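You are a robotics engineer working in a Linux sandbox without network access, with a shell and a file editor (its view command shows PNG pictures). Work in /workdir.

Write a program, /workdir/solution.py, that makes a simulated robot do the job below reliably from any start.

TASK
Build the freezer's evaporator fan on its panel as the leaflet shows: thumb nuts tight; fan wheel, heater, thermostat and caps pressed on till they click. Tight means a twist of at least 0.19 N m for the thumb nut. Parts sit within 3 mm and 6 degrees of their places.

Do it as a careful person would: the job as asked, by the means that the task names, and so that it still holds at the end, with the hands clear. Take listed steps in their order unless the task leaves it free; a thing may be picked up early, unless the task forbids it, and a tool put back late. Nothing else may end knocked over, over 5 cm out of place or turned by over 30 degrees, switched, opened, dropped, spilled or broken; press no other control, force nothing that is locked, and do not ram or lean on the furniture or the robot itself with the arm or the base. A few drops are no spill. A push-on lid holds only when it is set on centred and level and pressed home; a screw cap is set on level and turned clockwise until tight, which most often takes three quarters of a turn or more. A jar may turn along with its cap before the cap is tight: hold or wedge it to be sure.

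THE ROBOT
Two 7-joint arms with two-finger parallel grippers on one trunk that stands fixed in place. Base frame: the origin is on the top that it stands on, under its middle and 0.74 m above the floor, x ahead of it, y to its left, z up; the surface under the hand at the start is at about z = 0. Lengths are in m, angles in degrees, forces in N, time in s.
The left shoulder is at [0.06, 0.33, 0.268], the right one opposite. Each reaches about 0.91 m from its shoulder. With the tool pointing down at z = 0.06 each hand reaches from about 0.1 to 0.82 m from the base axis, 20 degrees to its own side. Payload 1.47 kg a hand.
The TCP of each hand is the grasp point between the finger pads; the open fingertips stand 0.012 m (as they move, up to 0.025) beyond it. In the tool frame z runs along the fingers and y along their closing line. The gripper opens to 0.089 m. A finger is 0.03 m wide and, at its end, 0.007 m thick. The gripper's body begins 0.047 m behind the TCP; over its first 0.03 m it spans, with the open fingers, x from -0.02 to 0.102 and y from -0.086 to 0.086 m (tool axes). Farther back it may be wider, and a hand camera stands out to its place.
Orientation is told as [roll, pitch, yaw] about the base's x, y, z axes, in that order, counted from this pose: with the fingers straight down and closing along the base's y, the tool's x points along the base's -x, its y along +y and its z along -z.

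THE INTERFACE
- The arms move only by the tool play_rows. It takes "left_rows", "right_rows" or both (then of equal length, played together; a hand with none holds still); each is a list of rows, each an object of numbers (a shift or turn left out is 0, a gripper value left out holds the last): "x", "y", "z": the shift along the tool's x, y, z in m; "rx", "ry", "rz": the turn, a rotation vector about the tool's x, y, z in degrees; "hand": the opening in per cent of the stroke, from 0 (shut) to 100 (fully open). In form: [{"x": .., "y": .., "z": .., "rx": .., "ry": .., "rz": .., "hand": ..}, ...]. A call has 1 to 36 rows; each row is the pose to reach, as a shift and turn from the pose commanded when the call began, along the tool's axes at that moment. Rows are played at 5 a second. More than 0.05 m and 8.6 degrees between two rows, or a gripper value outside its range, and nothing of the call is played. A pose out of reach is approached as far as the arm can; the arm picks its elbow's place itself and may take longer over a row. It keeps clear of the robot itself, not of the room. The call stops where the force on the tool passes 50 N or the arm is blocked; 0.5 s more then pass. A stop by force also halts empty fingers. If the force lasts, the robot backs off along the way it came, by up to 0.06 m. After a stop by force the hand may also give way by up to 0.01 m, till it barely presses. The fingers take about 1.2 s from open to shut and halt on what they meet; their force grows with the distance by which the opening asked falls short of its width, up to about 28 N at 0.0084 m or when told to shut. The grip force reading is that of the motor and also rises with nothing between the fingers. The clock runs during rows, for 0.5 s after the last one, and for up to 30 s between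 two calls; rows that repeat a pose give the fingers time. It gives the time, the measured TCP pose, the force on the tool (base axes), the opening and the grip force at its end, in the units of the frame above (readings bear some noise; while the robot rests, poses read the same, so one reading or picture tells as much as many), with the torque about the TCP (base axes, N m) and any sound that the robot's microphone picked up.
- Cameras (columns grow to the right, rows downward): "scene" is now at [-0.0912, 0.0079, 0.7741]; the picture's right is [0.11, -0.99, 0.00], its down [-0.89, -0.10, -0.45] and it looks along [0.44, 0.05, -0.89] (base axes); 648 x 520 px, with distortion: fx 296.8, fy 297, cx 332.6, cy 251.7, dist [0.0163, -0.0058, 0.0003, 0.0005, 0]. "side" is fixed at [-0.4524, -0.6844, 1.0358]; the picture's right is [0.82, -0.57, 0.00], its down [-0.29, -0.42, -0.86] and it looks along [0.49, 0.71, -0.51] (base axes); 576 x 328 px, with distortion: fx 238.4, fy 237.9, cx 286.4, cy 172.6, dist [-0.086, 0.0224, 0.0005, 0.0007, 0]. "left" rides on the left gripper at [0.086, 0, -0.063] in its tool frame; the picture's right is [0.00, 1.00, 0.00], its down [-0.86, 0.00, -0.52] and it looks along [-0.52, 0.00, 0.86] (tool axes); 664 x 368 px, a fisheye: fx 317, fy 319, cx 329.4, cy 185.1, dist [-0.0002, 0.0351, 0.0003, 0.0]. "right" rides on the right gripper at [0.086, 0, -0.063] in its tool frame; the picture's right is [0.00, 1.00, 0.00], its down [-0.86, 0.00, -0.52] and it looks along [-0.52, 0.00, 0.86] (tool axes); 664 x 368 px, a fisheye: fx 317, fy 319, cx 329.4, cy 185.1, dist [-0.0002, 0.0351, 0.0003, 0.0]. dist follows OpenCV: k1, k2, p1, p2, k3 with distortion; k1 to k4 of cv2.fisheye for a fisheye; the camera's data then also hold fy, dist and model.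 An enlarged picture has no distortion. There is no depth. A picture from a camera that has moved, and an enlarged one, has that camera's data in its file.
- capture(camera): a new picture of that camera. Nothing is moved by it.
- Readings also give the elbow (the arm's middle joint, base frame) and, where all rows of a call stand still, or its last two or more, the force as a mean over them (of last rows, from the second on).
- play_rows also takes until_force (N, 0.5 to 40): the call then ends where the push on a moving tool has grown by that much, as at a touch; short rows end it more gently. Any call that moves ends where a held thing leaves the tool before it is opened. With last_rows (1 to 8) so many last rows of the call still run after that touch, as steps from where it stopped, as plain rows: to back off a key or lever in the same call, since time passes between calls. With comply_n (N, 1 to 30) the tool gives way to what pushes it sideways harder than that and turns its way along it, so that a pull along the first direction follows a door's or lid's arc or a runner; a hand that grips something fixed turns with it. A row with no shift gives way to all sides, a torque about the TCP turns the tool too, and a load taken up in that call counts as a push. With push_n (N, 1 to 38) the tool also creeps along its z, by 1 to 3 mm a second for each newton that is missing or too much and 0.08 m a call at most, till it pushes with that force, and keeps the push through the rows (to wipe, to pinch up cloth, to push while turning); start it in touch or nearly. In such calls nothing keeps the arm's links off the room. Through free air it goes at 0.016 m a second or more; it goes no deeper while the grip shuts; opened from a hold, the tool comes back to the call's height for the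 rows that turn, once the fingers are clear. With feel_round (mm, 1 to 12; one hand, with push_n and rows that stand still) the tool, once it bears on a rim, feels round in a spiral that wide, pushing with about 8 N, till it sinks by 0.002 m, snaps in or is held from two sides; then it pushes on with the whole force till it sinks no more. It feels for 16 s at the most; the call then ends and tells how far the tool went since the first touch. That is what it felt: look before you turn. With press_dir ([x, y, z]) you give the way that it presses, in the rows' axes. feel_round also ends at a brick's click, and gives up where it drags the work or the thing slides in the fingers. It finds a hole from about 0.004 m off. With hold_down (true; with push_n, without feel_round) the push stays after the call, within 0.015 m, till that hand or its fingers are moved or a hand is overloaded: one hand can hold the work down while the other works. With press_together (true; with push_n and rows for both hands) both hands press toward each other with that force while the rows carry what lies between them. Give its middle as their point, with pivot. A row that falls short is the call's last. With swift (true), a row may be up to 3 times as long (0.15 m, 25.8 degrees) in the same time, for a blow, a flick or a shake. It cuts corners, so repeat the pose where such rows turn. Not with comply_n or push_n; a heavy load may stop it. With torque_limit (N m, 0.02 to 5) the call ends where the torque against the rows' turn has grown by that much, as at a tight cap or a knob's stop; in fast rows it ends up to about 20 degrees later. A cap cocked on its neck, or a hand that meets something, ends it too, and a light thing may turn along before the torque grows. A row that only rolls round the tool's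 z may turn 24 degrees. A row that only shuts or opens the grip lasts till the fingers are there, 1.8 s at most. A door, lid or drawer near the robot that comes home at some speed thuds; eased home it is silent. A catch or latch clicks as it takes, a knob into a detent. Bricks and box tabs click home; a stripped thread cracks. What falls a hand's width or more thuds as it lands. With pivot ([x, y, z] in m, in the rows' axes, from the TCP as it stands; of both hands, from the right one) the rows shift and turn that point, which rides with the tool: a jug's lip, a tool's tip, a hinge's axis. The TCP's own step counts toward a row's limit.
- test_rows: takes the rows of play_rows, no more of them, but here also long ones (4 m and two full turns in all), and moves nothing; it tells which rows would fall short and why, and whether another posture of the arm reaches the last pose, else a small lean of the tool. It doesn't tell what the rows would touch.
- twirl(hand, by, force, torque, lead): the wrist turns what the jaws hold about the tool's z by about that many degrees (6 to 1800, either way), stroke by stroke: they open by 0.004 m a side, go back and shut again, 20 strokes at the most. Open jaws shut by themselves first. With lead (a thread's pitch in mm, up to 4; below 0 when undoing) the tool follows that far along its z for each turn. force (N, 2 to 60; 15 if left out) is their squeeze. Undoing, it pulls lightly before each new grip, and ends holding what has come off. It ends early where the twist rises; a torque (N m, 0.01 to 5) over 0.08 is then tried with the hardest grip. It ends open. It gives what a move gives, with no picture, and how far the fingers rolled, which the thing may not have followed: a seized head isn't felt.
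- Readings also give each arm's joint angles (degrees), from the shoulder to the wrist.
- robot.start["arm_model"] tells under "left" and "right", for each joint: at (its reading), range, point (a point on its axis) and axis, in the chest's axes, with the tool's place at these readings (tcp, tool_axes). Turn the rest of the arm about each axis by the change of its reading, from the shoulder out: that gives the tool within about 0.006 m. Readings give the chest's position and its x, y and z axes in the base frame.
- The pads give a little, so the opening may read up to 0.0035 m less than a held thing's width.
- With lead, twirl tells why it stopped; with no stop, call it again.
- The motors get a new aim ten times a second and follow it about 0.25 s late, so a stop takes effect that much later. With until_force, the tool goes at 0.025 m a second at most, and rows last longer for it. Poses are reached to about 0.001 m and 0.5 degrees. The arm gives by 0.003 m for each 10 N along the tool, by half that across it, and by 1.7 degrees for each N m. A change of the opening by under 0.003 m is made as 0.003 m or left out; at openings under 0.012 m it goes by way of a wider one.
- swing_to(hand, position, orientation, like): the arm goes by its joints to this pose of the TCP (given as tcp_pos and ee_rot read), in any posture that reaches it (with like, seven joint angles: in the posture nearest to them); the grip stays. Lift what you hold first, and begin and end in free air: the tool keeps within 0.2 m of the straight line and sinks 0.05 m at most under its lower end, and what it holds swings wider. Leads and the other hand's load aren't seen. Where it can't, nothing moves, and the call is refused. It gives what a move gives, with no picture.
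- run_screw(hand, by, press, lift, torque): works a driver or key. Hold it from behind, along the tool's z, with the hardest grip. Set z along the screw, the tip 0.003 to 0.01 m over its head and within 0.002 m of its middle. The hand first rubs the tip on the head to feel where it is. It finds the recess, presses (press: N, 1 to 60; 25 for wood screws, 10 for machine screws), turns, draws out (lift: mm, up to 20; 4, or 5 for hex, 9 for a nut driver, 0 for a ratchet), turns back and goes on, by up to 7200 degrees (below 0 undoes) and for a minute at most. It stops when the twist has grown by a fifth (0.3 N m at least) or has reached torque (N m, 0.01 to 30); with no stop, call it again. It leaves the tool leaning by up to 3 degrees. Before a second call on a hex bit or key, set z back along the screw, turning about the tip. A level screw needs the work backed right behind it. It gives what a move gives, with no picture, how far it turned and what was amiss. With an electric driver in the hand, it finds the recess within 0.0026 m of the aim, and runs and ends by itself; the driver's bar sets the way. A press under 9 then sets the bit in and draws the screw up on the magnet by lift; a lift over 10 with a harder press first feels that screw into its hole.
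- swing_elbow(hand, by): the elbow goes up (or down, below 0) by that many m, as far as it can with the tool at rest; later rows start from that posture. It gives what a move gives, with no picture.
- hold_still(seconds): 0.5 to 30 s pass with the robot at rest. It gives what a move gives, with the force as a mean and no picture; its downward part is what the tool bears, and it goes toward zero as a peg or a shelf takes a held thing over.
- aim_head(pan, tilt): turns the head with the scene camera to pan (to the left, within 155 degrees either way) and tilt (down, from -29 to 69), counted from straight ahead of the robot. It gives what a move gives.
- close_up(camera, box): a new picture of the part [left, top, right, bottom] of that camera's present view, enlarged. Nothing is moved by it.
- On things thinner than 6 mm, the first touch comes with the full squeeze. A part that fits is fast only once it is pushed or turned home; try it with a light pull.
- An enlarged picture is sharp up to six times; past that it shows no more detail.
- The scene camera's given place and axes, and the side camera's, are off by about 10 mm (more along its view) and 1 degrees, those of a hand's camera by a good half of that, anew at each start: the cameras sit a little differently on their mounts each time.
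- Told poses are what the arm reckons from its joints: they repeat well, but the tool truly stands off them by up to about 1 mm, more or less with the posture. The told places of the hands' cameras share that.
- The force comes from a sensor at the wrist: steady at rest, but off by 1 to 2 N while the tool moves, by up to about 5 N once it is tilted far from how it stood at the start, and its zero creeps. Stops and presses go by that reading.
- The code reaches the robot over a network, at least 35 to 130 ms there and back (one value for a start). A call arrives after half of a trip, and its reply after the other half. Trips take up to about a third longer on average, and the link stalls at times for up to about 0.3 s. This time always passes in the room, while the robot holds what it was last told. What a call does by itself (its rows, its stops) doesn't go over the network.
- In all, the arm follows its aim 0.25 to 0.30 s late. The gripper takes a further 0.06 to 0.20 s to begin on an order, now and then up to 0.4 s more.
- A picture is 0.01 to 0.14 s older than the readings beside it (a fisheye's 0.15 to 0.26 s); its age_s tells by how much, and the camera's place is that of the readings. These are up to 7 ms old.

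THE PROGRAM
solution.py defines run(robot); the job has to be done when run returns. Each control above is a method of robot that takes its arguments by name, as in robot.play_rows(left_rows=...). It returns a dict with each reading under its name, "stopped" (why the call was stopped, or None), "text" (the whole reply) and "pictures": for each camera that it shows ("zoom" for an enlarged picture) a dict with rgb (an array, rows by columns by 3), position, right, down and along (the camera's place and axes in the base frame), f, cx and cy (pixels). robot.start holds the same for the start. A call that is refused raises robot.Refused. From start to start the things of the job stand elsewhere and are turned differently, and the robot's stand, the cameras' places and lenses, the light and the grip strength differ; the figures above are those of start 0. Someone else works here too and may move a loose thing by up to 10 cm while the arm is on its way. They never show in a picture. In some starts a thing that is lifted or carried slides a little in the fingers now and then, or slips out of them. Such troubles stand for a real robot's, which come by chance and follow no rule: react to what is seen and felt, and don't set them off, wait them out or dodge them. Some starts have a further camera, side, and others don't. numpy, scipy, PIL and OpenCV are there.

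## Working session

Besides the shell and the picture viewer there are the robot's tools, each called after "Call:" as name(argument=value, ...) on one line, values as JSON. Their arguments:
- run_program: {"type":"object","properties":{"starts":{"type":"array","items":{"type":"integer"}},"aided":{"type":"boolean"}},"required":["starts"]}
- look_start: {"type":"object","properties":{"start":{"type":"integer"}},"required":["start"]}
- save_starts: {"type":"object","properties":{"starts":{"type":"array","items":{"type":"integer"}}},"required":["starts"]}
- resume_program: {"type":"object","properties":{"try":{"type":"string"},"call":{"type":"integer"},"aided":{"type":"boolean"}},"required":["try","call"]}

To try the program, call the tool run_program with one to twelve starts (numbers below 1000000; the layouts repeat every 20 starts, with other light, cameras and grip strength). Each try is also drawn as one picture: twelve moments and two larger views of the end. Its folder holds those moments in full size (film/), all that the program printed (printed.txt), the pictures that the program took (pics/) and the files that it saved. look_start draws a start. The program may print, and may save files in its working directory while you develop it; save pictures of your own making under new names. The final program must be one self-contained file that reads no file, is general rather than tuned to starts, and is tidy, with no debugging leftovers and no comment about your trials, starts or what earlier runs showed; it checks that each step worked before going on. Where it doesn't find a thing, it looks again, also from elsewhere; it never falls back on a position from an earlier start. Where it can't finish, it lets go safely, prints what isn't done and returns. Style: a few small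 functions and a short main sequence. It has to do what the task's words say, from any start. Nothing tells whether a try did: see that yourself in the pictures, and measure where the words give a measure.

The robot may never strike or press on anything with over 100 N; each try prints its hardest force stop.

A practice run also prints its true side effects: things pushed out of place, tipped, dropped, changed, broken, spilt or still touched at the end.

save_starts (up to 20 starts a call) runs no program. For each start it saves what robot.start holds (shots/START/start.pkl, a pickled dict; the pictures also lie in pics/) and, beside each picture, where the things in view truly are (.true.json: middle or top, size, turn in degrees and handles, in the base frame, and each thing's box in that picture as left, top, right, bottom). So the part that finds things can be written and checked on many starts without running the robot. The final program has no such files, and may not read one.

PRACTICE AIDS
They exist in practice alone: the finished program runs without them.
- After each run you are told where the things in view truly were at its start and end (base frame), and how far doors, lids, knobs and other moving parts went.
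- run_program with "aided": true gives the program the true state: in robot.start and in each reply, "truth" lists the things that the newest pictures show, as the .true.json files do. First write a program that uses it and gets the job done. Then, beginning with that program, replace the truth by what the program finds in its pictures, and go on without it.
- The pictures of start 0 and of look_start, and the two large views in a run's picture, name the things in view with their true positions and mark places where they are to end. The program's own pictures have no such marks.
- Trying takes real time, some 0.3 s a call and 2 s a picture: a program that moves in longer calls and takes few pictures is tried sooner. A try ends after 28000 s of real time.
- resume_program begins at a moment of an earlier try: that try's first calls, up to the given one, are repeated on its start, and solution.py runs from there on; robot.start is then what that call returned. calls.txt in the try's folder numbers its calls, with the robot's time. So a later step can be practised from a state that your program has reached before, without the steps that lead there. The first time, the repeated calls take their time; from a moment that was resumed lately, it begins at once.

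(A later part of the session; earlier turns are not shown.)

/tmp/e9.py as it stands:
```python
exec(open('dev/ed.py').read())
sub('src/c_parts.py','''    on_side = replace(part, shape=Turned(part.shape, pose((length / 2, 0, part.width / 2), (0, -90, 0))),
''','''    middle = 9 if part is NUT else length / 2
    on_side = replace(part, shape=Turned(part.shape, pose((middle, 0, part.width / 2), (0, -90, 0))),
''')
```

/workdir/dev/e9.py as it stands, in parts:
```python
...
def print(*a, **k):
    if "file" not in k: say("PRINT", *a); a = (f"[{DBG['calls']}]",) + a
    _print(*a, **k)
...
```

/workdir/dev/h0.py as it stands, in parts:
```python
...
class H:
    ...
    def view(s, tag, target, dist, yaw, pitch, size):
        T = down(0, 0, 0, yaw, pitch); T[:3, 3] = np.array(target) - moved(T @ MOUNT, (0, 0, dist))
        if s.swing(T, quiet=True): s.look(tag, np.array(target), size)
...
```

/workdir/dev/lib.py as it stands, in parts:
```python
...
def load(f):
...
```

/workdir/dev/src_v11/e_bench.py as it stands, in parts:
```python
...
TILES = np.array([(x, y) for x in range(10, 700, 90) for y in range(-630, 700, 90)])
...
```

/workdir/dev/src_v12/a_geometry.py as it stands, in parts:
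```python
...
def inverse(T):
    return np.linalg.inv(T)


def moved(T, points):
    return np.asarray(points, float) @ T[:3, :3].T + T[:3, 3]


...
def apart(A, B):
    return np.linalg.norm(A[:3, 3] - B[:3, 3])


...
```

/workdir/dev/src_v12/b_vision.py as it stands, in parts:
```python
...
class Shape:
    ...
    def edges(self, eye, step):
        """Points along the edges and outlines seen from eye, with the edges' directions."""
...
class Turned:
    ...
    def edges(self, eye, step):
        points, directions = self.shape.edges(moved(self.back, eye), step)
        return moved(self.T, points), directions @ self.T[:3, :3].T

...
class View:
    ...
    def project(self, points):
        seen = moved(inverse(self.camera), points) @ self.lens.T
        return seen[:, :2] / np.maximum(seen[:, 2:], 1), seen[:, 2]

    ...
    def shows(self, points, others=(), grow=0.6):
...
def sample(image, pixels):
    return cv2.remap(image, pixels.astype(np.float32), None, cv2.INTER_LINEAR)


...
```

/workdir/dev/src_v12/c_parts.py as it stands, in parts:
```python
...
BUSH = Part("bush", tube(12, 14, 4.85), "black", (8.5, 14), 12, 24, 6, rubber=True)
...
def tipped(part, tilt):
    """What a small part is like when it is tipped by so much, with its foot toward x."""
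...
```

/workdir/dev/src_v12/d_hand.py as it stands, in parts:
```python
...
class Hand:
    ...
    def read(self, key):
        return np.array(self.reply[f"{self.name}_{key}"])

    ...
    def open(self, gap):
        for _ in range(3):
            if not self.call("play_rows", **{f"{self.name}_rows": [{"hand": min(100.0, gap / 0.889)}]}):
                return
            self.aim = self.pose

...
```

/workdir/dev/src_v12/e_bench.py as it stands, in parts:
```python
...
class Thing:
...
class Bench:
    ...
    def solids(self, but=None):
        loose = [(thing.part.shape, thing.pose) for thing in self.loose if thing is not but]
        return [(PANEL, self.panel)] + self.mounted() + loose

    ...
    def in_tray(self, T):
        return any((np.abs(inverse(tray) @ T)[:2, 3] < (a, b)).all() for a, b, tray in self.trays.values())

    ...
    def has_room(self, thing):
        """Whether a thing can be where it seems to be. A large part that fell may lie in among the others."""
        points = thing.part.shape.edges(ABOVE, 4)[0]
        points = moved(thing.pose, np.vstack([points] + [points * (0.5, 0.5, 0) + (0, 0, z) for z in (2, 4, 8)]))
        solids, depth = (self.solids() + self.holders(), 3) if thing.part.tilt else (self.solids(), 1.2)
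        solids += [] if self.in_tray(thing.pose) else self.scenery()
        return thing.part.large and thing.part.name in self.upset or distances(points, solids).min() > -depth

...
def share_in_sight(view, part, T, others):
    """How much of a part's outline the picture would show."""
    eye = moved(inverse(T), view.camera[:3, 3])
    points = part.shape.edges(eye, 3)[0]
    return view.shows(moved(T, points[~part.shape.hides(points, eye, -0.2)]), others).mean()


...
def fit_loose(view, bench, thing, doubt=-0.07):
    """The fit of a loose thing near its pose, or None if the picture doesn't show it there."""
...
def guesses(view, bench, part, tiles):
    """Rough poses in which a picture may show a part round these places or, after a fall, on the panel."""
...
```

```bash
cd /workdir; cat src/f_work.py
```

```text
# ---------------------------------------------------------------- choosing a way to hold

PARKED_ARM = Shape(bulk=[(0, 0, 140, 0, 350)])
TIGHT, HOPELESS = 350, 1500   # the crowdings from which a pose is tried only as a last resort, and not at all
Grip = namedtuple("Grip", "part pose dislike")   # the part as it is held, and the tool's pose in that part's frame


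def obstacles(bench, but=None):
    """What a hand must keep off."""
    rims = [(Shape(bulk=[(-a, a, -b, 7 - b, 0, RIM), (-a, a, b - 7, b, 0, RIM), (-a, 7 - a, -b, b, 0, RIM), (a - 7, a, -b, b, 0, RIM)]), T)
            for a, b, T in bench.trays.values()]
    return bench.solids(but) + bench.holders() + bench.scenery() + rims


def nearness(points, solids):
    """A cost that grows as the points come close to things."""
    return 100 * np.exp(-np.maximum(distances(points, solids), -6) / 2).sum()


def is_leaning(T):
    return bool(tilt_of(T) < 140)


def crowding(T, gap, solids):
    return nearness(moved(T, skin(gap, is_leaning(T))), solids)


def way_out(bench, thing):
    """The sideways slide after which a fallen thing is best lifted out from among the others."""
    def cost(slide):
        path = np.vstack([np.linspace((0, 0, 3), slide, 8), np.linspace(slide, slide + (0, 0, 140), 36)])
        return nearness((points + path[:, None]).reshape(-1, 3), bench.solids()) + 2 * np.linalg.norm(slide)

    points = moved(thing.pose, thing.part.shape.edges(ABOVE, 4)[0])
    return min((moved(upright(yaw=a), (r, 0, 3)) for r in (0, 15, 30, 50) for a in range(0, 360 if r else 1, 45)), key=cost)


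def arrive(hand, goals, solids, limit=HOPELESS):
    """Brings the hand over the best of these goals that it can go down to, each a pose, an opening and a dislike; returns which."""
    options, solids = [], solids + [(PARKED_ARM, upright(60, -330 * hand.side))]
    for k, (goal, gap, dislike) in enumerate(goals):
        cost = crowding(goal, gap, solids)
        for flipped in (False, True) if cost < limit else ():
            joints = [postures(hand.side, T, flipped) for T in (goal, overhead(backed(goal, 40)))]
            if all(joints):
                roll, spin = joints[0][0][[4, 6]]
                strain = 12 * (spin / 170) ** 4 + 15 * abs(np.sin(np.radians(roll))) + 20 * (flipped != hand.flipped)
                low_arm = nearness(forearm(hand.side, joints[0][0]), solids) if is_leaning(goal) else 0
                if cost + low_arm < limit:
                    options.append((cost + low_arm + dislike + strain, k, flipped))
    for _, k, flipped in sorted(options)[:30]:
        goal, gap, _ = goals[k]
        entrance, margin = backed(goal, 40), pose(2.5 * unit((60, 330 * hand.side, 0) - goal[:3, 3] * (1, 1, 0)))
        if crowding(entrance, gap, solids) < limit and hand.swing(overhead(entrance), flipped) and hand.can_move(margin @ goal):
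            return k
    raise Setback("the arm can't get there")


def grips(part, leans=None, dislike=0):
    return [Grip(part, upright(part.centre, 0, part.tips + 15 * abs(np.sin(np.radians(lean))), turn) @ pose((shift, 0, 0), (0, lean, 0))
                 @ upright(z=finger_length(part.width)) @ DOWN, dislike + min(2 * abs(lean), 60) + (shift - part.shifts[0]) ** 2 / 2)
            for turn in part.turns for lean in leans or [part.lean] for shift in part.shifts]


def makeshifts(part, dislike):
    """Further grips, straight or by a corner of the fingers, that serve to get a small part out of a tight place."""
    base, ways = PARTS[part.name], [replace(part, turns=(0, 180)) if part.period else part]
    if part.tilt == 90:
        ways.append(replace(part, turns=(90, 270), width=base.patch[1], centre=moved(part.shape.T, (0, 0, base.patch[1] / 2))[0]))
    corners = {lean: np.array([0, 3, -3]) - 15 * np.sign(lean) * np.cos(np.radians(lean)) for lean in (-25, 20, 35, 50, 62)}
    return [grip for way in ways for lean, shifts in {0: base.shifts, **corners}.items()
            for grip in grips(replace(way, lean=lean, shifts=shifts, tips=max(way.tips, 2)), None, dislike)]


def easiest(bench, thing):
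    """How hard it is to take a thing in the usual way, and the tool's best pose for that."""
    solids, gap = obstacles(bench, thing), thing.part.width + OPENING
    options = [(crowding(thing.pose @ T, gap, solids) + dislike, thing.pose @ T) for _, T, dislike in grips(thing.part)]
    return min(options, key=lambda option: option[0])


# ---------------------------------------------------------------- the part in the hand

def look_at(hand, part, T, margin, aside=0):
    middle = moved(T, (0, 0, part.patch[1] / 2)) + aside * hand.pose[:3, 1]
    return hand.look(middle, 2 * (max(part.size, part.patch[1] / 2) + margin))


def fit_held(hand, bench, margin, slides):
    """The held part's fit, in the tool frame, begun from where these slides between the fingertips would have left it."""
    part, tips = hand.part, upright(z=finger_length(hand.part.width) - 5)
    views = [look_at(hand, part, hand.pose @ hand.held, margin, aside) for aside in ((-50, 50) if part.size > 80 else (0,))]
    starts = [hand.pose @ tips @ slide @ inverse(tips) @ hand.held for slide in slides]
    reach, give = (2, 12) if part.rubber else (1.5, 0.01)
    found = fit_part(views, part, starts, (2, 0.7, 2, 0.5, 2), reach, bench.solids(), hand.pose @ tips, give)
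    return found._replace(pose=inverse(hand.pose) @ found.pose)


def gauge_held(hand, bench):
    """Measures a part that has just been gripped, which may have rolled it; tells whether it was recognised."""
    rolls = [upright(x) for x in ((0,) if hand.part.large else (0, -2.5, 2.5, -5, 5))]
    hand.gauged = fit_held(hand, bench, 10, rolls)
    hand.held = hand.gauged.pose
    return hand.gauged.share > 0.4


def measure_held(hand, bench):
    """Measures how the part sits between the fingers, unless too much of it is hidden."""
    found = fit_held(hand, bench, 8, [upright(yaw=twist) for twist in ((0, 2, -2, 4, -4) if hand.part is GUARD else (0,))])
    if found.count < 0.4 * hand.gauged.count:
        return
    if found.share < 0.8 * hand.gauged.share:
        slides = [pose((x, 0, z), (0, turn, 0)) for x in range(-6, 7, 3) for z in range(-9, 10, 3) for turn in (-10, 0, 10)]
        wider = fit_held(hand, bench, 18, slides)
        found = wider if wider.share > found.share + 0.08 else found
    recognised = found.share > 0.55 * hand.gauged.share
    if recognised:
        hand.held = found.pose
    if not recognised or tilt_of(hand.held) < 155:
        hand.open(0)   # shows whether it is still there
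        hand.grip(hand.part)
        raise Setback("the part has shifted too far in the fingers")


def choose_grip(hand, bench, thing):
    """Brings the hand over a loose thing, turned for the best grip; returns that grip."""
    def goal(grip):
        T, gap = thing.pose @ grip.pose, grip.part.width + OPENING
        tried = 10 * sum(T[:3, 0] @ other.heading > 0.8 for other in failures)
        return T, gap, grip.dislike + tried + sum(min(crowding(T, gap, [bump]), 80) for bump in bench.bumps)

    part, failures = thing.part, bench.failures(thing)
    options = grips(part, (0, -12) if hand.reach(thing.pose) < 150 and part is not NUT and not part.lean else None)
    if part.name in bench.upset and not part.large and not thing.urgent:
        options += makeshifts(part, 110 - 40 * min(len(failures), 2))
    try:
        return options[arrive(hand, [goal(grip) for grip in options], obstacles(bench, thing), TIGHT if thing.refusals < 2 else HOPELESS)]
    except Setback:
        thing.refusals += 1
        thing.phantom = thing.refusals > 3
        if thing.phantom:
            bench.loose.remove(thing)
        raise


def approach(hand, bench, thing, grip):
    """Brings the open fingers just over a loose thing and measures it."""
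    part, gap, upset = thing.part, grip.part.width + OPENING, thing.part.name in bench.upset
    planned, thing.heading = crowding(thing.pose @ grip.pose, gap, obstacles(bench, thing)), hand.pose[:3, 0]
    survey(hand, bench)
    thing.phantom = thing not in bench.loose
    if thing.phantom or crowding(thing.pose @ grip.pose, gap, obstacles(bench, thing)) > 2 * planned + 20:
        raise Setback("things no longer lie as they did")
    hand.open(gap)
    hand.move(backed(thing.pose @ grip.pose, 40), **({"until_force": 8} if planned > 100 or upset else {}))
    view = look_at(hand, part, thing.pose, 15)
    found = fit_loose(view, bench, thing)
    bench.loose.remove(thing)
    if upset and not part.large:
        for score, other in candidates(view, bench, part.name, [thing.pose[:2, 3]])[:1]:
            if not found or score > 1.1 * merit(found):
                bench.loose.append(other)
                raise Setback("the part lies otherwise than it seemed")
    if found:
        thing.pose = found.pose
    elif share_in_sight(view, part, thing.pose, bench.solids()) > 0.4:
        thing.phantom = True
        raise Setback("the part is not where it was")


def seize(hand, bench, thing, grip):
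    part, goal = grip.part, thing.pose @ grip.pose
    if hand.move(goal, 5, until_force=6) and apart(hand.pose, goal) > (3 if part.lean else 2):
        bench.bumps.append((Shape(bulk=gripper(part.width + OPENING)[0:10:5]), hand.pose @ upright(z=10)))
        bench.loose.append(thing)
        raise Setback("the fingers did not get to the part")
    hand.grip(part)
    hand.part, hand.held, hand.clicked = part, inverse(hand.pose) @ thing.pose, False
    bench.taken, bench.bumps = bench.taken + [thing], []
    if abs(hand.gap - part.width) > 4 or part is PARTS[part.name] and not gauge_held(hand, bench):
        hand.release()
        raise Setback("the fingers missed the part")


def lift_clear(hand, bench, thing, unladen):
    """Lifts a gripped thing out of its place, unless it is caught or takes something else along."""
    part, start = hand.part, hand.aim
    stages = [raised(start, 20) if part is thing.part else backed(start, 40)]
    if part.large and part.name in bench.upset and not bench.in_tray(thing.pose):
        aside = pose(way_out(bench, thing)) @ start
        stages = [aside, raised(aside, max(20, 200 - start[2, 3]))]
    for stage in stages:
        caught = "force" in (hand.move(stage, 4, until_force=9) or "")
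        if caught or not part.large and hand.load > unladen + 1.7:
            hand.move(hand.aim if part.large else start, 4, until_force=4)
            hand.release()
            raise Setback("the part is held fast")


def take(hand, bench, thing):
    """Picks a loose thing up."""
    grip = choose_grip(hand, bench, thing)
    approach(hand, bench, thing, grip)
    entrance, unladen = hand.aim, hand.load
    try:
        seize(hand, bench, thing, grip)
        lift_clear(hand, bench, thing, unladen)
    except Setback:
        hand.move(backed(hand.aim, max(10, entrance[2, 3] - hand.aim[2, 3])), 10)
        raise
    withdraw(hand)


def withdraw(hand):
    for forward in (0, 8, 16):
        if hand.aim[2, 3] < CARRY - 5:
            hand.move(upright(forward) @ overhead(hand.aim))


def let_go(hand):
    hand.release()
    hand.move(backed(hand.aim, 25), 10)


def free_spots(hand, bench):
    """The roomiest places in the tray on this hand's side, each with a dislike."""
    def dislike(spot):
        room = min(a - abs(spot[0]), b - abs(spot[1]), np.hypot(*(outlines[:, :2] - spot).T).min())
        return max(40 - room, 0) ** 2 / 4 + 0.1 * abs(hand.reach(tray @ upright(*spot)) - 330)

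    a, b, tray = bench.trays.get(hand.side > 0, (100, 100, level(bench.taken[-1].pose)))
    outlines = np.vstack([moved(inverse(tray) @ T, shape.edges(ABOVE, 5)[0]) for shape, T in bench.solids() + bench.holders()])
    spots = sorted(((x, y) for x in np.linspace(-a, a, 15) for y in np.linspace(-b, b, 15)), key=dislike)
    return [(tray @ upright(*spot, TRAY), dislike(spot)) for spot in spots[:6]]


def put_down(hand, bench, quarter_turn=False, dislike=lambda T: 0):
    """Sets the held part down, feeling for the floor: a large one where it came from, a small one where there is room."""
    part, goals = hand.part, []
    origin = next(thing.pose for thing in bench.taken if thing.part.name == part.name)
    outline = np.vstack([moved(hand.held, part.shape.edges(ABOVE, 3)[0]), skin(part.width)])
    leaning = pose(turn=(0, 60 if quarter_turn else part.lean, 0)) @ DOWN
    for place, cramp in [(origin, 0)] if part.large and hand.reach(origin) < 600 else free_spots(hand, bench):
        for turn in range(0, 360, part.period if part.large else 20):
            tool = upright(yaw=yaw_of(place @ upright(yaw=turn) @ inverse(hand.held) @ DOWN)) @ leaning
            tool = pose(place[:3, 3] - (tool @ hand.held)[:3, 3]) @ tool
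            tool = tool if part.large else raised(tool, TRAY - moved(tool, outline)[:, 2].min())
            folded = max(340 - hand.reach(tool @ WRIST), 0) / 3
            goals.append((tool, part.width + RELEASE, cramp + folded + dislike(tool @ hand.held)))
    goal = goals[arrive(hand, goals, obstacles(bench))][0]
    hand.move(raised(goal, 45 if part.large else 25))
    hand.move(raised(goal, -8), 2, until_force=4)
    let_go(hand)
    withdraw(hand)
    hover(hand, *(goal @ hand.held)[:2, 3])
    survey(hand, bench)


def set_aside(hand, bench, thing):
    """Puts a thing that was just taken where there is room; a toppled one gets a quarter turn if it is held for that."""
    bench.failed = []
    if hand.part is thing.part and thing.part.lean:
        put_down(hand, bench, quarter_turn=True)
    else:
        put_down(hand, bench, dislike=lambda T: easiest(bench, Thing(thing.part, T))[0] if thing.part.period else 0)


def make_room(hand, bench, thing):
    """Moves small things aside that keep the fingers from this one."""
    for _ in range(3):
        best = easiest(bench, thing)[1]
        hindering = [other for other in bench.loose if other is not thing and not other.part.large
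                     and crowding(best, thing.part.width + OPENING, [(other.part.shape, other.pose)]) > 150]
        if not hindering:
            return
        take(hand, bench, hindering[0])
        set_aside(hand, bench, hindering[0])


# ---------------------------------------------------------------- putting it on

NUDGES = [(0, 0), (0, 0)] + [(r * np.cos(a), r * np.sin(a)) for r in (0.9, 1.7) for a in np.radians((0, 180, 60, 240, 120, 300))]


def measure_panel(hand, bench, rough=0):
    view, held = hand.look(), [(hand.part.shape, hand.pose @ hand.held)] if hand.part else []
    found = fit_panel(view, bench, bench.panel, rough, held, 25)
    if found is None:
        found = search_panel(view, bench, bench.panel[:2, 3], 130, held)
    if found is None:
        raise Setback("the panel is not where it was")
    bench.panel = found


def height(hand, bench):
    """The held part's height in the panel's frame."""
    return (inverse(bench.panel) @ hand.pose @ hand.held)[2, 3]


def over_seat(hand, bench, seat, z):
    """The tool's pose that has the held part at this height over a seat."""
    return bench.panel @ raised(seat, z - seat[2, 3]) @ inverse(hand.held)


def hidden_share(part, T, eye, solids):
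    """How much of a part's outline can't be seen from eye."""
    points = part.shape.edges(moved(inverse(T), eye), part.size / 6)[0]
    points = moved(T, points[~part.shape.hides(points, moved(inverse(T), eye), -0.2)])
    return np.any([shape.hides(moved(inverse(place), points), moved(inverse(place), eye), 1.5) for shape, place in solids], axis=0).mean()


def arrive_over_seat(hand, bench, step):
    """Brings the hand over a seat, turned so that it has room and sight; returns the seat, turned as the part would be."""
    def blindness(goal):
        T = raised(goal, max(step.entry, step.shaft) - step.seat[2, 3] + 2)
        facing_away = 1 + unit(moved(bench.panel, (20, 0, 0)) - goal[:3, 3]) @ goal[:3, 0]
        return 4 * facing_away + 80 * hidden_share(step.part, T @ hand.held, (T @ hand.mount)[:3, 3], solids)

    solids = obstacles(bench)
    seats = [step.seat @ upright(yaw=turn) for turn in range(0, 360, step.part.period or 10)]
    goals = [over_seat(hand, bench, seat, seat[2, 3]) for seat in seats]
    return seats[arrive(hand, [(T, step.part.width + RELEASE, blindness(T)) for T in goals], solids)]


def line_up(hand, bench, step, seat):
    """Brings the held part just over its seat."""
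    top = max(step.entry, step.shaft)
    for rough, z, pace, guard in ((1.5, top + 28, 40, {}), (0, top + 5, 8, {"until_force": 6})):
        measure_held(hand, bench)
        measure_panel(hand, bench, rough)
        if hand.move(over_seat(hand, bench, seat, z), pace, **guard):
            raise Setback("something is in the way")
    if step.shaft:
        hand.move(over_seat(hand, bench, seat, step.entry + 4), 3, until_force=5)
    if step.hold == "ring":
        hand.open(0)


def push_home(hand):
    """Pushes harder and harder till the part clicks."""
    for force in (12, 20, 28, 36):
        if not hand.clicked:
            hand.lift(-6 - 0.4 * force, 0.8, until_force=force)
    return hand.clicked


def wriggle(hand, bench, low):
    """Turns a nut to and fro under a light push till it has sunk over the stud's tip."""
    for turn in (-25, 25, -25, 25):
        if height(hand, bench) > low:
            hand.move(hand.pose @ hand.held @ upright(yaw=turn) @ inverse(hand.held), push_n=8)
    return height(hand, bench) < low


def slide_on(hand, bench, step, seat):
    """Lowers the held part onto its seat, trying round about it where the part is blocked."""
    low = seat[2, 3]
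    for nudge in NUDGES:
        measure_held(hand, bench)
        measure_panel(hand, bench)
        aim = upright(*nudge) @ seat
        for z, pace in ((step.entry + 1.5, 1), (max(step.entry - 4, low - 1), 0.8), (low + 3, 2.5), (low - 1.5, 0.8)):
            if z < height(hand, bench) and hand.move(over_seat(hand, bench, aim, z), pace, until_force=6):
                break
        if step.hold == "click" and push_home(hand):
            return
        if step.hold == "thread" and wriggle(hand, bench, low + 7):
            return
        if step.part.rubber and step.hold != "ring":
            measure_held(hand, bench)
        if step.hold in ("nothing", "ring") and height(hand, bench) < low + 2:
            return
        hand.move(over_seat(hand, bench, aim, step.entry + 4), 4)
    raise Setback("the part does not go on")


def put_on(hand, bench, step):
    """Puts the held part on and lets it go; returns its seat."""
    seat = arrive_over_seat(hand, bench, step)
    line_up(hand, bench, step, seat)
    slide_on(hand, bench, step, seat)
    let_go(hand)
    return seat


# ---------------------------------------------------------------- seeing that it sits right

def measure_seated(hand, bench, step, seat):
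    """The part's pose against its seat, or None if it isn't seen there."""
    measure_panel(hand, bench)
    T, part = bench.panel @ seat, step.part
    view = look_at(hand, part, raised(T, 3), 14)
    found = fit_part([view], part, [raised(T, z) for z in (0, 3, 6)], (1, 1, 2, 0.3, 0.3), 1.5, bench.solids())
    if found.share < 0.8:
        leans = [(0, 0), (12, 0), (-12, 0), (0, 12), (0, -12)][:1 if part.large else 5]
        starts = [raised(T, z) @ pose(turn=(*lean, 0)) for z in np.arange(0, step.entry - seat[2, 3] + 4, 3) for lean in leans]
        wider = fit_part([view], part, starts, (2, 2, 2, 4, 4), 2.5, bench.solids())
        found = wider if wider.share > found.share + 0.06 else found
    if found.share > 0.5 and found.count > 70:
        return inverse(T) @ found.pose


def sits_right(off, leeway=1.0):
    return off is not None and np.hypot(*off[:2, 3]) < 4 and -3 < off[2, 3] < 2.2 * leeway and tilt_of(off) < 4 * leeway


def fingertips_at(hand, bench, seat, z, gap):
    """The tool's pose, turned as it is now, with the fingertips this far over a seat."""
    turn = yaw_of(inverse(bench.panel @ seat) @ hand.pose @ DOWN)
    return bench.panel @ seat @ upright(z=z + finger_length(gap), yaw=turn) @ DOWN


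def tighten(hand, bench, step, seat):
    """Runs a nut down its stud till it has stood the twist twice in a row; returns its pose against its seat."""
    tight = 0
    for _ in range(12):
        off = measure_seated(hand, bench, step, seat)
        if off is None or np.hypot(*off[:2, 3]) > 4 or off[2, 3] < -3 or tight >= 2 and sits_right(off):
            return off
        hand.move(fingertips_at(hand, bench, seat, off[2, 3] + NUT.tips, NUT.width), 3, until_force=6)
        stopped = hand.work("twirl", hand=hand.name, by=720, force=15, torque=0.28, lead=1.5)
        tight = tight + 1 if "torque" in (stopped or "") else 0
    raise Trouble("a thumb nut does not get tight")


def press_down(hand, bench, step, seat, off):
    """Presses a part home with the fingertips."""
    top = step.part.patch[1]
    hand.open(8)
    hand.move(fingertips_at(hand, bench, seat, top + 6 + (6 if off is None else off[2, 3]), 8), 4, until_force=6)
    hand.move(fingertips_at(hand, bench, seat, top - 5, 8), 1.5, until_force=14)
    if step.hold == "click":
        push_home(hand)
    hand.move(fingertips_at(hand, bench, seat, top + 18, 8), 6)
    hand.open(step.part.width + RELEASE)


def finish(hand, bench, step, seat):
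    """Sees that a part which was let go is fast and sits right."""
    off = (tighten if step.hold == "thread" else measure_seated)(hand, bench, step, seat)
    if step.part.rubber and not sits_right(off, 0.6) or step.hold == "click" and off is not None and not hand.clicked:
        press_down(hand, bench, step, seat, off)
        off = measure_seated(hand, bench, step, seat)
    if off is None:
        raise Setback("the part is not on its seat")
    if not sits_right(off) or step.hold == "click" and not hand.clicked:
        bench.loose.append(Thing(step.part, bench.panel @ seat @ off, urgent=True))
        raise Setback("the part sits askew")
    withdraw(hand)
    bench.done.append(step)


def visit(hand, bench, step):
    """Brings the empty hand where it would be after it had put a part on; returns the seat."""
    hand.held = inverse(grips(step.part)[0].pose)
    hand.open(step.part.width + OPENING)
    seat = arrive_over_seat(hand, bench, step)
    measure_panel(hand, bench, 1.5)
    if hand.move(over_seat(hand, bench, seat, seat[2, 3] + 25), 5, until_force=5):
        hand.lift(10)
    return seat
```

```bash
cd /workdir; cat dev/cand.py dev/e9.py dev/e11.py dev/mk.sh dev/lg.sh dev/res.py dev/ed.py; cat dev/debug.py
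```

```text
exec(open('/workdir/dev/lib.py').read())
import sys
def tiles_of(view):
    middle=view.tool[:2,3]
    pixels = view.project(np.c_[TILES, np.zeros(len(TILES))])[0] / view.rgb.shape[1::-1]
    return TILES[(np.abs(pixels - 0.5) < 0.6).all(1) & (np.hypot(*(TILES - middle).T) < 230)]
name=sys.argv[1]; ims=[]
for f in sys.argv[2:]:
    r,c=f.split(':'); v=load(f'/workdir/runs/{r}/v{int(c):04d}.pkl'); b=v.bench; b.upset.add(name); b.failed=[]
    b.loose=[t for t in b.loose if t.part.name!=name]
    t0=time.time(); cs=candidates(v,b,name,tiles_of(v)); print(f,f'{time.time()-t0:.0f}s',len(cs))
    seen=[]
    for s,t in cs:
        if any(o.part.tilt==t.part.tilt and apart(o.pose,t.pose)<8 for o in seen): continue
        seen.append(t); fd=fit_loose(v,b,t)
        print('   ',round(s),'tilt',t.part.tilt,np.round(t.pose[:3,3]),round(yaw_of(t.pose)),round(tilt_of(t.pose)),fd and (round(fd.share,2),fd.count),b.has_room(t))
        if len(seen)>4: break
    ims.append(draw(v,[(t.part.shape,t.pose) for t in seen[:1]],up=1))
mont('viz/a.png',ims,3)

_run, _ready, _step, _seated, _print, _loose, _slide = run, get_ready, do_step, measure_seated, print, fit_loose, slide_on
def print(*a, **k):
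    if "file" not in k: say("PRINT", *a); a = (f"[{DBG['calls']}]",) + a
    _print(*a, **k)
def get_ready(hands, bench):
    if STATE: return load_state(STATE, bench, hands)
    DBG["fits"] = False; _ready(hands, bench); DBG["fits"] = True
    say("mounts", [as_vector(h.mount @ inverse(MOUNT)) for h in hands], as_vector(bench.panel), [p.name for p in bench.missing()])
def do_step(hands, bench, step):
    k = [i for i, s in enumerate(STEPS) if s is step][0]
    if k < len(bench.done) or k >= LAST: return
    say("=====", k, step.part.name); keep(k); _step(hands, bench, step)
def measure_seated(hand, bench, step, seat, *a):
    off = _seated(hand, bench, step, seat, *a)
    if off is None: return say("SEATED", step.part.name, "none")
    c = (inverse(bench.panel @ seat) @ hand.pose)[:3, :3]
    say("SEATED", step.part.name, as_vector(off), "tool", c.T @ off[:3, 3]); return off
def slide_on(hand, bench, step, seat):
    try: _slide(hand, bench, step, seat)
    finally: hand.part and say("HEIGHT", step.part.name, round(height(hand, bench) - seat[2, 3], 2))
_sightings = sightings
def sightings(view, bench, part, tiles):
    seen = list(_sightings(view, bench, part, tiles))
    if seen: say("SEEN", part.name, "tilt", part.tilt, *[f"{s:.0f}@{np.round(t.pose[:3, 3])}" for s, t in seen[:6]])
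    return seen
_arrive = arrive
def arrive(hand, goals, solids, *a):
    k = _arrive(hand, goals, solids, *a); say("CROWD", round(crowding(*goals[k][:2], solids)), "dislike", round(goals[k][2]), "lean", round(180 - tilt_of(goals[k][0]))); return k
LAST = 20
def run(robot):
    try: _run(Spy(robot))
    except Exception as e:
        import traceback; say("CRASH", traceback.format_exc()); _print("CRASH", repr(e)[:150])
    finally: _flush(); say("END", f"cpu {time.process_time():.0f}")

# practice only: lets parts fall at random moments of the carry
RNG = np.random.default_rng()
DROPS = {}
def plan_drops():
    ks = [k for k in range(20) if RNG.random() < CHANCE.get(STEPS[k].part.name, SMALL)]
    DROPS.update({k: str(RNG.choice(["lift", "path", "over", "high", "low"], p=MOMENTS if k != 15 else [0, .55, .3, .1, .05])) for k in ks}); _print("DROPS", DROPS); say("DROPS", DROPS)
CHANCE, SMALL, MOMENTS = {"motor": .15, "strap": .15, "spacer": .15, "bush": .2, "thumb nut": .5, "fan wheel": .3, "thermostat": .5, "heater": .3, "guard": .9}, .25, [.2, .4, .2, .15, .05]
def let_fall(hand, bench, when):
    k = len(bench.done)
    if DROPS.get(k) != when: return
    del DROPS[k]; part, hand.part = hand.part, None; bench.upset.add(part.name)
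    say("DROP", k, part.name, when, as_vector(inverse(bench.panel) @ hand.pose @ hand.held)); hand.open(part.width + 3)
    hand.robot.hold_still(seconds=0.5); hand.part = part; hand.grip(part); keep(f"{k}d")
_arr, _mh = arrive_over_seat, measure_held
def arrive_over_seat(hand, bench, step):
    if hand.part and DROPS.get(len(bench.done)) == "lift":
        back = hand.aim; hand.lift(-RNG.uniform(0, 130)); let_fall(hand, bench, "lift"); hand.move(back)
    start = hand.pose; seat = _arr(hand, bench, step)
    if hand.part:
        if DROPS.get(len(bench.done)) == "path":
            T = hand.aim.copy(); f = RNG.uniform(0.05, 0.55); T[:2, 3] += f * (start - T)[:2, 3]; back = hand.aim; hand.move(T)
            let_fall(hand, bench, "path"); hand.move(back)
        let_fall(hand, bench, "over")
    return seat
def measure_held(hand, bench):
    step = STEPS[len(bench.done)]; above = height(hand, bench) - max(step.entry, step.shaft)
    if hand.part is step.part and above < 35: let_fall(hand, bench, "high" if above > 15 else "low")
    return _mh(hand, bench)
_ready2 = get_ready
def get_ready(hands, bench):
    _ready2(hands, bench)
    if not STATE or REPLAN: plan_drops()
REPLAN = False
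_listen, _survey = Hand.listen, survey
def listen(self, reply):
    t = reply.get("truth")
    if t: DBG["truth"] = t["things"] if isinstance(t, dict) else t
    return _listen(self, reply)
Hand.listen = listen
def survey(hand, bench):
    _survey(hand, bench); k = len(bench.done)
    if k < 20 and STEPS[k].part.name in bench.upset:
        say("TRUTH", *[f"{[round(1000 * c) for c in t['centre']]}/{t['tilt']}" for t in DBG.get("truth", []) if STEPS[k].part.name.split()[-1] in str(t.get("name", ""))])
_step2 = do_step
def do_step(hands, bench, step):
    try: _step2(hands, bench, step)
    except Trouble as e:
        k = len(bench.done); print("FAILED", k, e)
        if k < 6 or k == 15 or any(h.part for h in hands): raise
        bench.done.append(step); bench.loose = [t for t in bench.loose if t.part.name != step.part.name]
cd /workdir; cat src/[a-z]_*.py dev/debug.py "$@" > solution.py
#!/bin/sh
# lg.sh run from to : compact log between call numbers
awk -v a=$2 -v b=$3 '{n=substr($1,2)+0; if(n>=a&&n<=b) print}' /workdir/runs/$1/log.txt | sed 's/  */ /g; s/play_rows //; s/ [0-9]*s\]/]/; s/\[ /[/g; s/{.until_force.: \([0-9]*\)}/uf\1/; s/stopped in row \([0-9]*\) ([a-z]* hand):/r\1/; s/PANEL_DETAILS/P/; s/left //; s/right //' | cut -c1-${4:-150}
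import sys,pickle,base64,zlib,subprocess
f,*exp=sys.argv[1:]
s=pickle.load(open(f,'rb')); s=s.get('state',s)
subprocess.run(['sh','dev/mk.sh',*exp])
open('solution.py','a').write('\nSTATE = pickle.loads(zlib.decompress(base64.b64decode(%r)))\n'%base64.b64encode(zlib.compress(pickle.dumps(s))))
print('call',s['calls'],'done',s['done'])
def sub(f,a,b,n=1):
    f='/workdir/'+f; s=open(f).read(); assert s.count(a)>=1,(f,a); assert n!=1 or s.count(a)==1,(f,a,s.count(a)); open(f,'w').write(s.replace(a,b))


# ================================================================ development hooks
import re, pickle, base64, zlib, os
np.set_printoptions(precision=2, suppress=True, linewidth=220)
DBG = {"n": 0, "calls": 0, "pics": True, "last": None, "items": [], "t": 0}
_LOG = open("log.txt", "w", buffering=1)
def say(*a): print(f"[{DBG['calls']} {DBG['t']:.0f}s]", *a, file=_LOG)
def _name(shape):
    for k, v in globals().items():
        if v is shape or (isinstance(v, Part) and v.shape is shape): return k
    return "?"
def _flush():
    v = DBG["last"]
    if v is None or not DBG["pics"]: return
    im = np.ascontiguousarray(v.rgb[..., ::-1].astype(np.uint8)); raw = im.copy()
    for shape, T, others, share in DBG["items"]:
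        P, px, n = v.edges(shape, T, 5 * apart(v.camera, T) / v.lens[0, 0], others)
        if not len(P): continue
        off, st = v.nearest_edges(px, n, 2.5)
        for p, o, t in zip(px, off, st):
            cv2.circle(im, tuple(np.round(p * 16).astype(int)), 14, ((0, 255, 0) if share > .45 else (255, 200, 0)) if t > 0 and abs(o) < 1.3 else (0, 0, 255), -1, cv2.LINE_AA, 4)
    cv2.putText(im, v.tag, (5, 18), 0, .6, (0, 255, 255), 2)
    cv2.imwrite(f"v{v.tag}.jpg", im, [1, 88])
    pickle.dump(dict(png=cv2.imencode(".jpg", raw, [1, 97])[1], lens=v.lens, camera=v.camera, tool=v.tool, gap=v.gap, state=v.state), open(f"v{v.tag}.pkl", "wb"))
    DBG["last"], DBG["items"] = None, []
_look, _fit = Hand.look, fit
def look(self, *a, **k):
    _flush(); v = _look(self, *a, **k); DBG["n"] += 1
    v.tag, v.tool, v.gap, v.state = f"{DBG['calls']:04d}", self.pose, self.gap, dump_state(); DBG["last"] = v; return v
Hand.look = look
def fit(views, shape, start, slack, reach=3.0, others=(), frame=None, give=0.01):
    f = _fit(views, shape, start, slack, reach, others, frame, give)
    if views[-1] is DBG["last"]:
        DBG["items"] = [i for i in DBG["items"] if not (apart(i[1], f.pose) < 12 and (i[0] is shape or i[0] is PANEL))] + [(shape, f.pose, list(others), f.share)]
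    if DBG.get("fits", True) and shape is PANEL_DETAILS:
        (_name(shape) in ("PANEL_DETAILS",) or apart(views[-1].camera, start) < 215) and say("   fit", _name(shape), f"{f.share:.2f}/{f.count}", as_vector(f.pose), "d", np.r_[f.pose[:3, 3] - start[:3, 3], as_vector(f.pose @ inverse(start))[3:]])
    return f
_fit_part = fit_part
def fit_part(views, part, starts, *a, **k):
    f = DBG['lastfit'] = _fit_part(views, part, starts, *a, **k); start = starts[len(starts) // 2 if len(starts) > 20 else 0]
    if views[-1] is DBG["last"]: DBG["items"] = [i for i in DBG["items"] if not (apart(i[1], f.pose) < 15 and i[0] is part.shape)] + [(part.shape, f.pose, list(a[2]), f.share)]
    if DBG.get("fits", True) and apart(views[-1].camera, start) < 215:
        say("   fit", part.name + "~" * (_name(part.shape) == "?"), f"{f.share:.2f}/{f.count}", as_vector(f.pose), "d", np.r_[f.pose[:3, 3] - start[:3, 3], as_vector(f.pose @ inverse(start))[3:]])
    return f
def _pack(v):
    if isinstance(v, Fit): return ("FIT", list(v))
    if isinstance(v, Part):
        if v is PARTS[v.name]: return ("PART", _name(v.shape))
        return ("VARIANT2", (_name(PARTS[v.name].shape), v.tilt, dict(centre=v.centre, width=v.width, shifts=v.shifts, turns=v.turns, tips=v.tips, lean=v.lean)))
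    if isinstance(v, Thing): return ("THING", _pack(vars(v)))
    if isinstance(v, Step): return ("STEP", [i for i, s in enumerate(STEPS) if s is v][0])
    if isinstance(v, list): return [_pack(x) for x in v]
    if isinstance(v, dict): return {k: _pack(x) for k, x in v.items() if k not in ("robot", "reply", "other", "bumps")}
    return v
def _unpack(v):
    if isinstance(v, tuple) and len(v) == 2 and isinstance(v[0], str) and v[0] == "VARIANT2": return replace(tipped(globals()[v[1][0]], v[1][1]) if v[1][1] else globals()[v[1][0]], **v[1][2])
    if isinstance(v, tuple) and len(v) == 2 and isinstance(v[0], str) and v[0] == "VARIANT": return replace(tipped(globals()[v[1][0]], {0: 90, 1: 180}.get(v[1][1], v[1][1])), **v[1][2])
    if isinstance(v, tuple) and len(v) == 2 and isinstance(v[0], str):
        return Fit(*v[1][:3]) if v[0] == "FIT" else globals()[v[1]] if v[0] == "PART" else STEPS[v[1]] if v[0] == "STEP" else Thing(**{k: x for k, x in _unpack(v[1]).items() if k != 'tries'})
    if isinstance(v, list): return [_unpack(x) for x in v]
    if isinstance(v, dict): return {k: _unpack(x) for k, x in v.items()}
    return v
def dump_state():
    if "bench" not in DBG: return None
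    return dict(bench=_pack(vars(DBG["bench"])), hands=[_pack(vars(h)) for h in DBG["hands"]], calls=DBG["calls"], done=len(DBG["bench"].done))
def load_state(s, b, hs):
    vars(b).update(_unpack(s["bench"])); b.bumps = []
    for h, d in zip(hs, s["hands"]): vars(h).update(_unpack(d))
    DBG["calls"] = s["calls"]
def keep(name): pickle.dump(dump_state(), open(f"s_{name}.pkl", "wb"))
STATE = None
_hinit, _binit = Hand.__init__, Bench.__init__
def hinit(self, *a):
    _hinit(self, *a); DBG.setdefault("hands", []).append(self)
def binit(self, *a):
    _binit(self, *a); DBG["bench"] = self
Hand.__init__, Bench.__init__ = hinit, binit
class Spy:
    def __init__(s, r): s.r, s.start, s.Refused = r, r.start, r.Refused
    def __getattr__(s, k):
        f = getattr(s.r, k)
        def g(**a):
            DBG["calls"] += 1
            try: r = f(**a)
            except s.r.Refused as e:
                say("REFUSED", k, {x: y for x, y in a.items() if "rows" not in x and x != "like"}, str(e)[:200]); raise
            DBG["t"] = r.get("time", DBG["t"])
            h = a.get("hand") or ("left" if "left_rows" in a else "right")
            extra = [l.split("; the commanded")[0].replace("the force on the tool changed by as much as was asked", "TOUCH") for l in r["text"].split("\n") if not re.match(r"(stops so far|time|left_|right_|chest|head|left joints|right joints)", l)]
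            if k == "test_rows":
                if "short" in r["text"]: say("test", r["text"][:200])
            elif k not in ("close_up", "capture") and (DBG.get("moves", True) or extra):
                say(k, h, {x: y for x, y in a.items() if "rows" not in x and x not in ("like", "hand", "position", "orientation")} or "", np.array(r[h + "_tcp_pos"]) * 1000, r[h + "_ee_rot"], "F", r[h + "_contact_force"], "gap", round(r[h + "_finger_gap"] * 1000, 1),
                    np.round(r[h + "_joint angles"]).astype(int) if k == "swing_to" else "", *extra)
            return r
        return g
```

```bash
cd /workdir; cat dev/lib.py; cat > /tmp/dk.py <<'E'
exec(open('/workdir/dev/lib.py').read())
import sys
def tiles_of(view):
    middle=view.tool[:2,3]
    pixels = view.project(np.c_[TILES, np.zeros(len(TILES))])[0] / view.rgb.shape[1::-1]
    return TILES[(np.abs(pixels - 0.5) < 0.6).all(1) & (np.hypot(*(TILES - middle).T) < 230)]
name='bush'
for f in sys.argv[1:]:
    r,c=f.split(':'); v=load(f'/workdir/runs/{r}/v{int(c):04d}.pkl'); b=v.bench; b.upset.add(name); b.failed=[]
    b.loose=[t for t in b.loose if t.part.name!=name]
    part=tipped(BUSH,90); seen=[]
    print(f)
    for T in guesses(v,b,part,tiles_of(v)):
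        th=Thing(part,T)
        if not b.has_room(th): continue
        fd=fit_loose(v,b,th,0)
        if not fd or any(apart(o,fd.pose)<8 for o in seen): continue
        seen.append(fd.pose); T=fd.pose
        eye=moved(inverse(T),v.camera[:3,3]); P=part.shape.edges(eye,3)[0]; c=P.mean(0)
        inner=moved(T,np.vstack([c+k*(P-c) for k in (0.3,0.55,0.8)])); outer=moved(T,c+1.7*(P-c))
        bi=sample(v.rgb,v.project(inner)[0][None])[0].mean(1); bo=sample(v.rgb,v.project(outer)[0][None])[0].mean(1)
        print('  ',np.round(T[:3,3]),round(fd.share,2),fd.count,'in',np.percentile(bi,[20,50,80]).round(),'out',np.percentile(bo,[20,50,80]).round(),'sight',round(share_in_sight(v,part,T,b.solids()),2),round(v.shows(inner,b.solids()).mean(),2),b.in_tray(T))
E
python3 /tmp/dk.py 049_start23:128 049_start23:194 049_start23:206 049_start23:214; grep -n "bush" runs/04[3-9]*/log.txt | grep -E "DROP |TRUTH" | awk -F: '{print $1,$3,$4}' | cut -c1-150 | head -40
```

```text
import glob,pickle,os
for _f in sorted(glob.glob('/workdir/src/[a-z]_*.py')): exec(compile(open(_f).read(),_f,'exec'))
np.set_printoptions(precision=2,suppress=True,linewidth=200)
def told(p):
    T=np.eye(4); T[:3,:3]=Rotation.from_matrix(np.c_[p['right'],p['down'],p['along']]).as_matrix(); T[:3,3]=np.array(p['position'])*1000; return T
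def toolpose(st,h):
    T=np.eye(4); T[:3,:3]=Rotation.from_euler('xyz',st[h+'_ee_rot'],degrees=True).as_matrix()@np.diag([-1.,1,-1]); T[:3,3]=np.array(st[h+'_tcp_pos'])*1000; return T
def draw(view,items,up=2,step=1.5,img=None):
    im=cv2.resize(view.rgb[...,::-1].astype(np.uint8),None,fx=up,fy=up,interpolation=cv2.INTER_CUBIC) if img is None else img
    for k,(s,T) in enumerate(items):
        P,px,n=view.edges(s,T,step,[it for j,it in enumerate(items) if j!=k])
        if not len(P): continue
        off,st=view.nearest_edges(px,n,2.5)
        for p,o,t in zip(px,off,st):
            cv2.circle(im,tuple(np.round(((p+.5)*up-.5)*16).astype(int)),12,(0,255,0) if t>0 and abs(o)<1.3 else (0,0,255),-1,cv2.LINE_AA,4)
    return im
def mont(out,ims,cols):
    ims=list(ims)
    while len(ims)%cols: ims.append(np.zeros_like(ims[0]))
    cv2.imwrite(out,np.vstack([np.hstack(ims[r:r+cols]) for r in range(0,len(ims),cols)]))
def refine(model,th,free,V,Ts,slack,reaches=(3,2,1.5,1,.7,.5,.4,.4),others=lambda i:(),shared=False,stepmm=1.5,thprior=3.):
    """joint fit of model numbers and poses"""
    th=dict(th); Ts=[T.copy() for T in Ts]; T0=[T.copy() for T in Ts]; nf=len(free); nv=1 if shared else len(V)
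    for reach in reaches:
        H=np.zeros((nf+6*nv,)*2); g=np.zeros(nf+6*nv); S=model(th); Sd=[model({**th,k:th[k]+1e-4}) for k in free]; hits=[]
        for i,(v,T) in enumerate(zip(V,Ts)):
            eye=moved(inverse(T),v.camera[:3,3]); P,Dn=S.edges(eye,stepmm)
            ok=~S.hides(P,eye,-.2); ok[ok]=v.shows(moved(T,P[ok]),others(i))
            X=moved(T,P[ok]); px,dep=v.project(X); al=unit(v.project(X+.1*Dn[ok]@T[:3,:3].T)[0]-px); n=np.c_[-al[:,1],al[:,0]]
            span=max(2.5,reach*v.lens[0,0]/np.median(dep)); off,st=v.nearest_edges(px,n,span)
            pull=np.array([((v.project(X+.01*a)[0]-px)*n).sum(1)/.01 for a in np.eye(3)]).T
            J=np.zeros((len(X),nf+6*nv)); o=nf+(0 if shared else 6*i)
            J[:,o:o+6]=np.c_[pull,np.radians(np.cross(X-T[:3,3],pull))]
            for k,s in enumerate(Sd):
                P2=s.edges(eye,stepmm)[0]
                if len(P2)==len(P): J[:,k]=(((P2-P)[ok]@T[:3,:3].T)*pull).sum(1)/1e-4
            w=np.minimum(st/8,1)/(1+(off/(.35*span))**2)/(.6*span)**2
            H+=J.T@(J*w[:,None]); g+=J.T@(w*off); hits.append(((st>0)&(abs(off)<1.3)).mean())
        H[:nf,:nf]+=np.eye(nf)/thprior**2
        for i in range(nv):
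            o=nf+6*i; pr=np.diag(1/np.square(np.array(slack,float))); H[o:o+6,o:o+6]+=pr
            g[o:o+6]-=pr@np.r_[Ts[i][:3,3]-T0[i][:3,3],as_vector(Ts[i]@inverse(T0[i]))[3:]]
        d=np.linalg.solve(H,g)
        for k,key in enumerate(free): th[key]+=d[k]
        for i in range(len(V)):
            o=nf+(0 if shared else 6*i); F=pose(Ts[i][:3,3]); Ts[i]=F@pose(d[o:o+3],d[o+3:o+6])@inverse(F)@Ts[i]
    sd=np.sqrt(np.diag(np.linalg.inv(H)))
    print(', '.join(f'{k}={th[k]:.2f}({s:.2f})' for k,s in zip(free,sd))); print('hits',np.round(hits,2))
    return th,Ts
_dbg=open('/workdir/dev/debug.py').read(); exec(_dbg[_dbg.index('def _unpack'):_dbg.index('def dump_state')])
def load(f):
    d=pickle.load(open(f,'rb')); L=d['lens']; st=d['state']
    b=Bench(); vars(b).update(_unpack(st['bench'])); hs=[_unpack(h) for h in st['hands']]
    h=min(hs,key=lambda h:apart(h['aim'],d['tool']))
    gap=max(d['gap'],h['part'].width) if h['part'] else d['gap']
    v=View(dict(rgb=cv2.imdecode(d['png'],1)[...,::-1],f=L[0,0],cx=L[0,2],cy=L[1,2]),d['camera'],[(Shape(bulk=gripper(gap)[:10]),d['tool'])])
    v.tool,v.bench,v.hand,v.file,v.gap=d['tool'],b,h,f,d['gap']
    v.held=[(h['part'].shape,d['tool']@h['held'])] if h['part'] else []
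    return v
def logged(runs,pat):
    import re
    out=[]
    for r in runs:
        for l in open(f'/workdir/runs/{r}/log.txt'):
            m=re.match(r'\[(\d+) \d+s\]\s+fit (%s) ([\d.]+)/(\d+) \[(.*?)\]'%pat,l)
            if m and os.path.exists(f'/workdir/runs/{r}/v{int(m[1]):04d}.pkl'):
                x=np.array(m[5].split(),float); out.append((f'/workdir/runs/{r}/v{int(m[1]):04d}.pkl',pose(x[:3],x[3:]),float(m[3])))
    return out
049_start23:128
   [301. 162.  12.] 0.54 59 in [29. 35. 38.] out [111. 154. 225.] sight 1.0 1.0 False
   [376. -21.  12.] 0.47 19 in [64. 71. 84.] out [ 71.  98. 116.] sight 0.36 0.08 False
   [369.  -9.  11.] 0.95 21 in [65. 72. 78.] out [ 78. 115. 125.] sight 0.32 0.0 False
   [224.   6.  11.] 1.0 40 in [ 57.  77. 104.] out [147. 183. 200.] sight 0.71 0.0 False
049_start23:194
   [212.  12.  11.] 1.0 32 in [61. 72. 84.] out [158. 162. 176.] sight 0.61 0.0 False
   [355.  69.  50.] 0.61 69 in [29. 40. 91.] out [ 64. 177. 254.] sight 1.0 1.0 False
   [305. 130.  50.] 0.68 65 in [58. 70. 86.] out [204. 216. 230.] sight 1.0 1.0 False
   [247. 141.  50.] 0.57 44 in [71. 85. 93.] out [173. 175. 218.] sight 0.94 0.97 False
   [247.  23.  50.] 0.52 44 in [72. 84. 92.] out [158. 161. 164.] sight 0.95 1.0 False
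049_start23:206
   [ 347. -201.    4.] 0.59 58 in [43. 58. 65.] out [44. 62. 76.] sight 1.0 1.0 True
   [ 327. -230.    4.] 0.58 59 in [45. 51. 55.] out [45. 55. 63.] sight 1.0 1.0 True
   [ 333. -216.    4.] 0.74 58 in [43. 55. 61.] out [46. 57. 66.] sight 1.0 1.0 True
   [ 357. -212.    4.] 0.62 58 in [42. 57. 62.] out [44. 58. 65.] sight 1.0 1.0 True
   [ 246. -241.    4.] 0.53 53 in [71. 79. 84.] out [ 78. 151. 201.] sight 0.89 0.97 True
   [ 238. -234.    4.] 0.64 53 in [67. 81. 89.] out [133. 153. 201.] sight 0.92 0.99 True
   [ 358. -196.    4.] 0.53 57 in [42. 63. 66.] out [43. 64. 78.] sight 1.0 1.0 True
   [ 342. -226.    4.] 0.59 58 in [42. 51. 55.] out [38. 51. 57.] sight 1.0 1.0 True
   [282.  28.  50.] 0.78 41 in [29. 35. 50.] out [ 97. 123. 128.] sight 0.79 0.96 False
   [304. 113.  50.] 0.87 39 in [28. 38. 48.] out [  0.  84. 115.] sight 0.86 0.96 False
049_start23:214
   [ 391. -193.    4.] 0.64 58 in [43. 61. 64.] out [45. 64. 69.] sight 1.0 1.0 True
   [ 384. -202.    4.] 0.48 58 in [44. 61. 65.] out [52. 59. 63.] sight 1.0 1.0 True
   [ 327. -255.    4.] 0.53 58 in [40. 56. 60.] out [53. 60. 65.] sight 1.0 1.0 True
   [ 358. -266.    4.] 0.49 57 in [35. 59. 66.] out [34. 53. 62.] sight 1.0 1.0 True
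   [ 344. -202.    4.] 0.53 60 in [31. 48. 57.] out [54. 60. 69.] sight 1.0 1.0 True
runs/043_start4/log.txt [157 288s] DROP 4 bush over [  -0.07    0.32  213.68    0.11    0.06 -110.05] 
runs/043_start6/log.txt [104 213s] DROP 2 bush low [ -0.19  -0.21  21.63   0.04  -0.11 160.08] 
runs/044_start11/log.txt [118 278s] DROP 2 bush high [-0.46 -0.14 45.19  0.04  0.07 19.78] 
runs/049_start18/log.txt [170 306s] DROP 4 bush low [-0.01  0.   66.88 -0.1  -0.01 69.83] 
runs/049_start21/log.txt [121 286s] DROP 2 bush over [ -0.85   0.03 213.95  -0.12   0.11 109.9 ] 
runs/049_start23/log.txt [104 204s] DROP 2 bush path [-56.43  10.41 214.19   0.19  -0.1  139.93] 
runs/049_start24/log.txt [164 303s] DROP 4 bush path [-21.35   1.73 214.65  -0.01   0.03 -69.84] 
```

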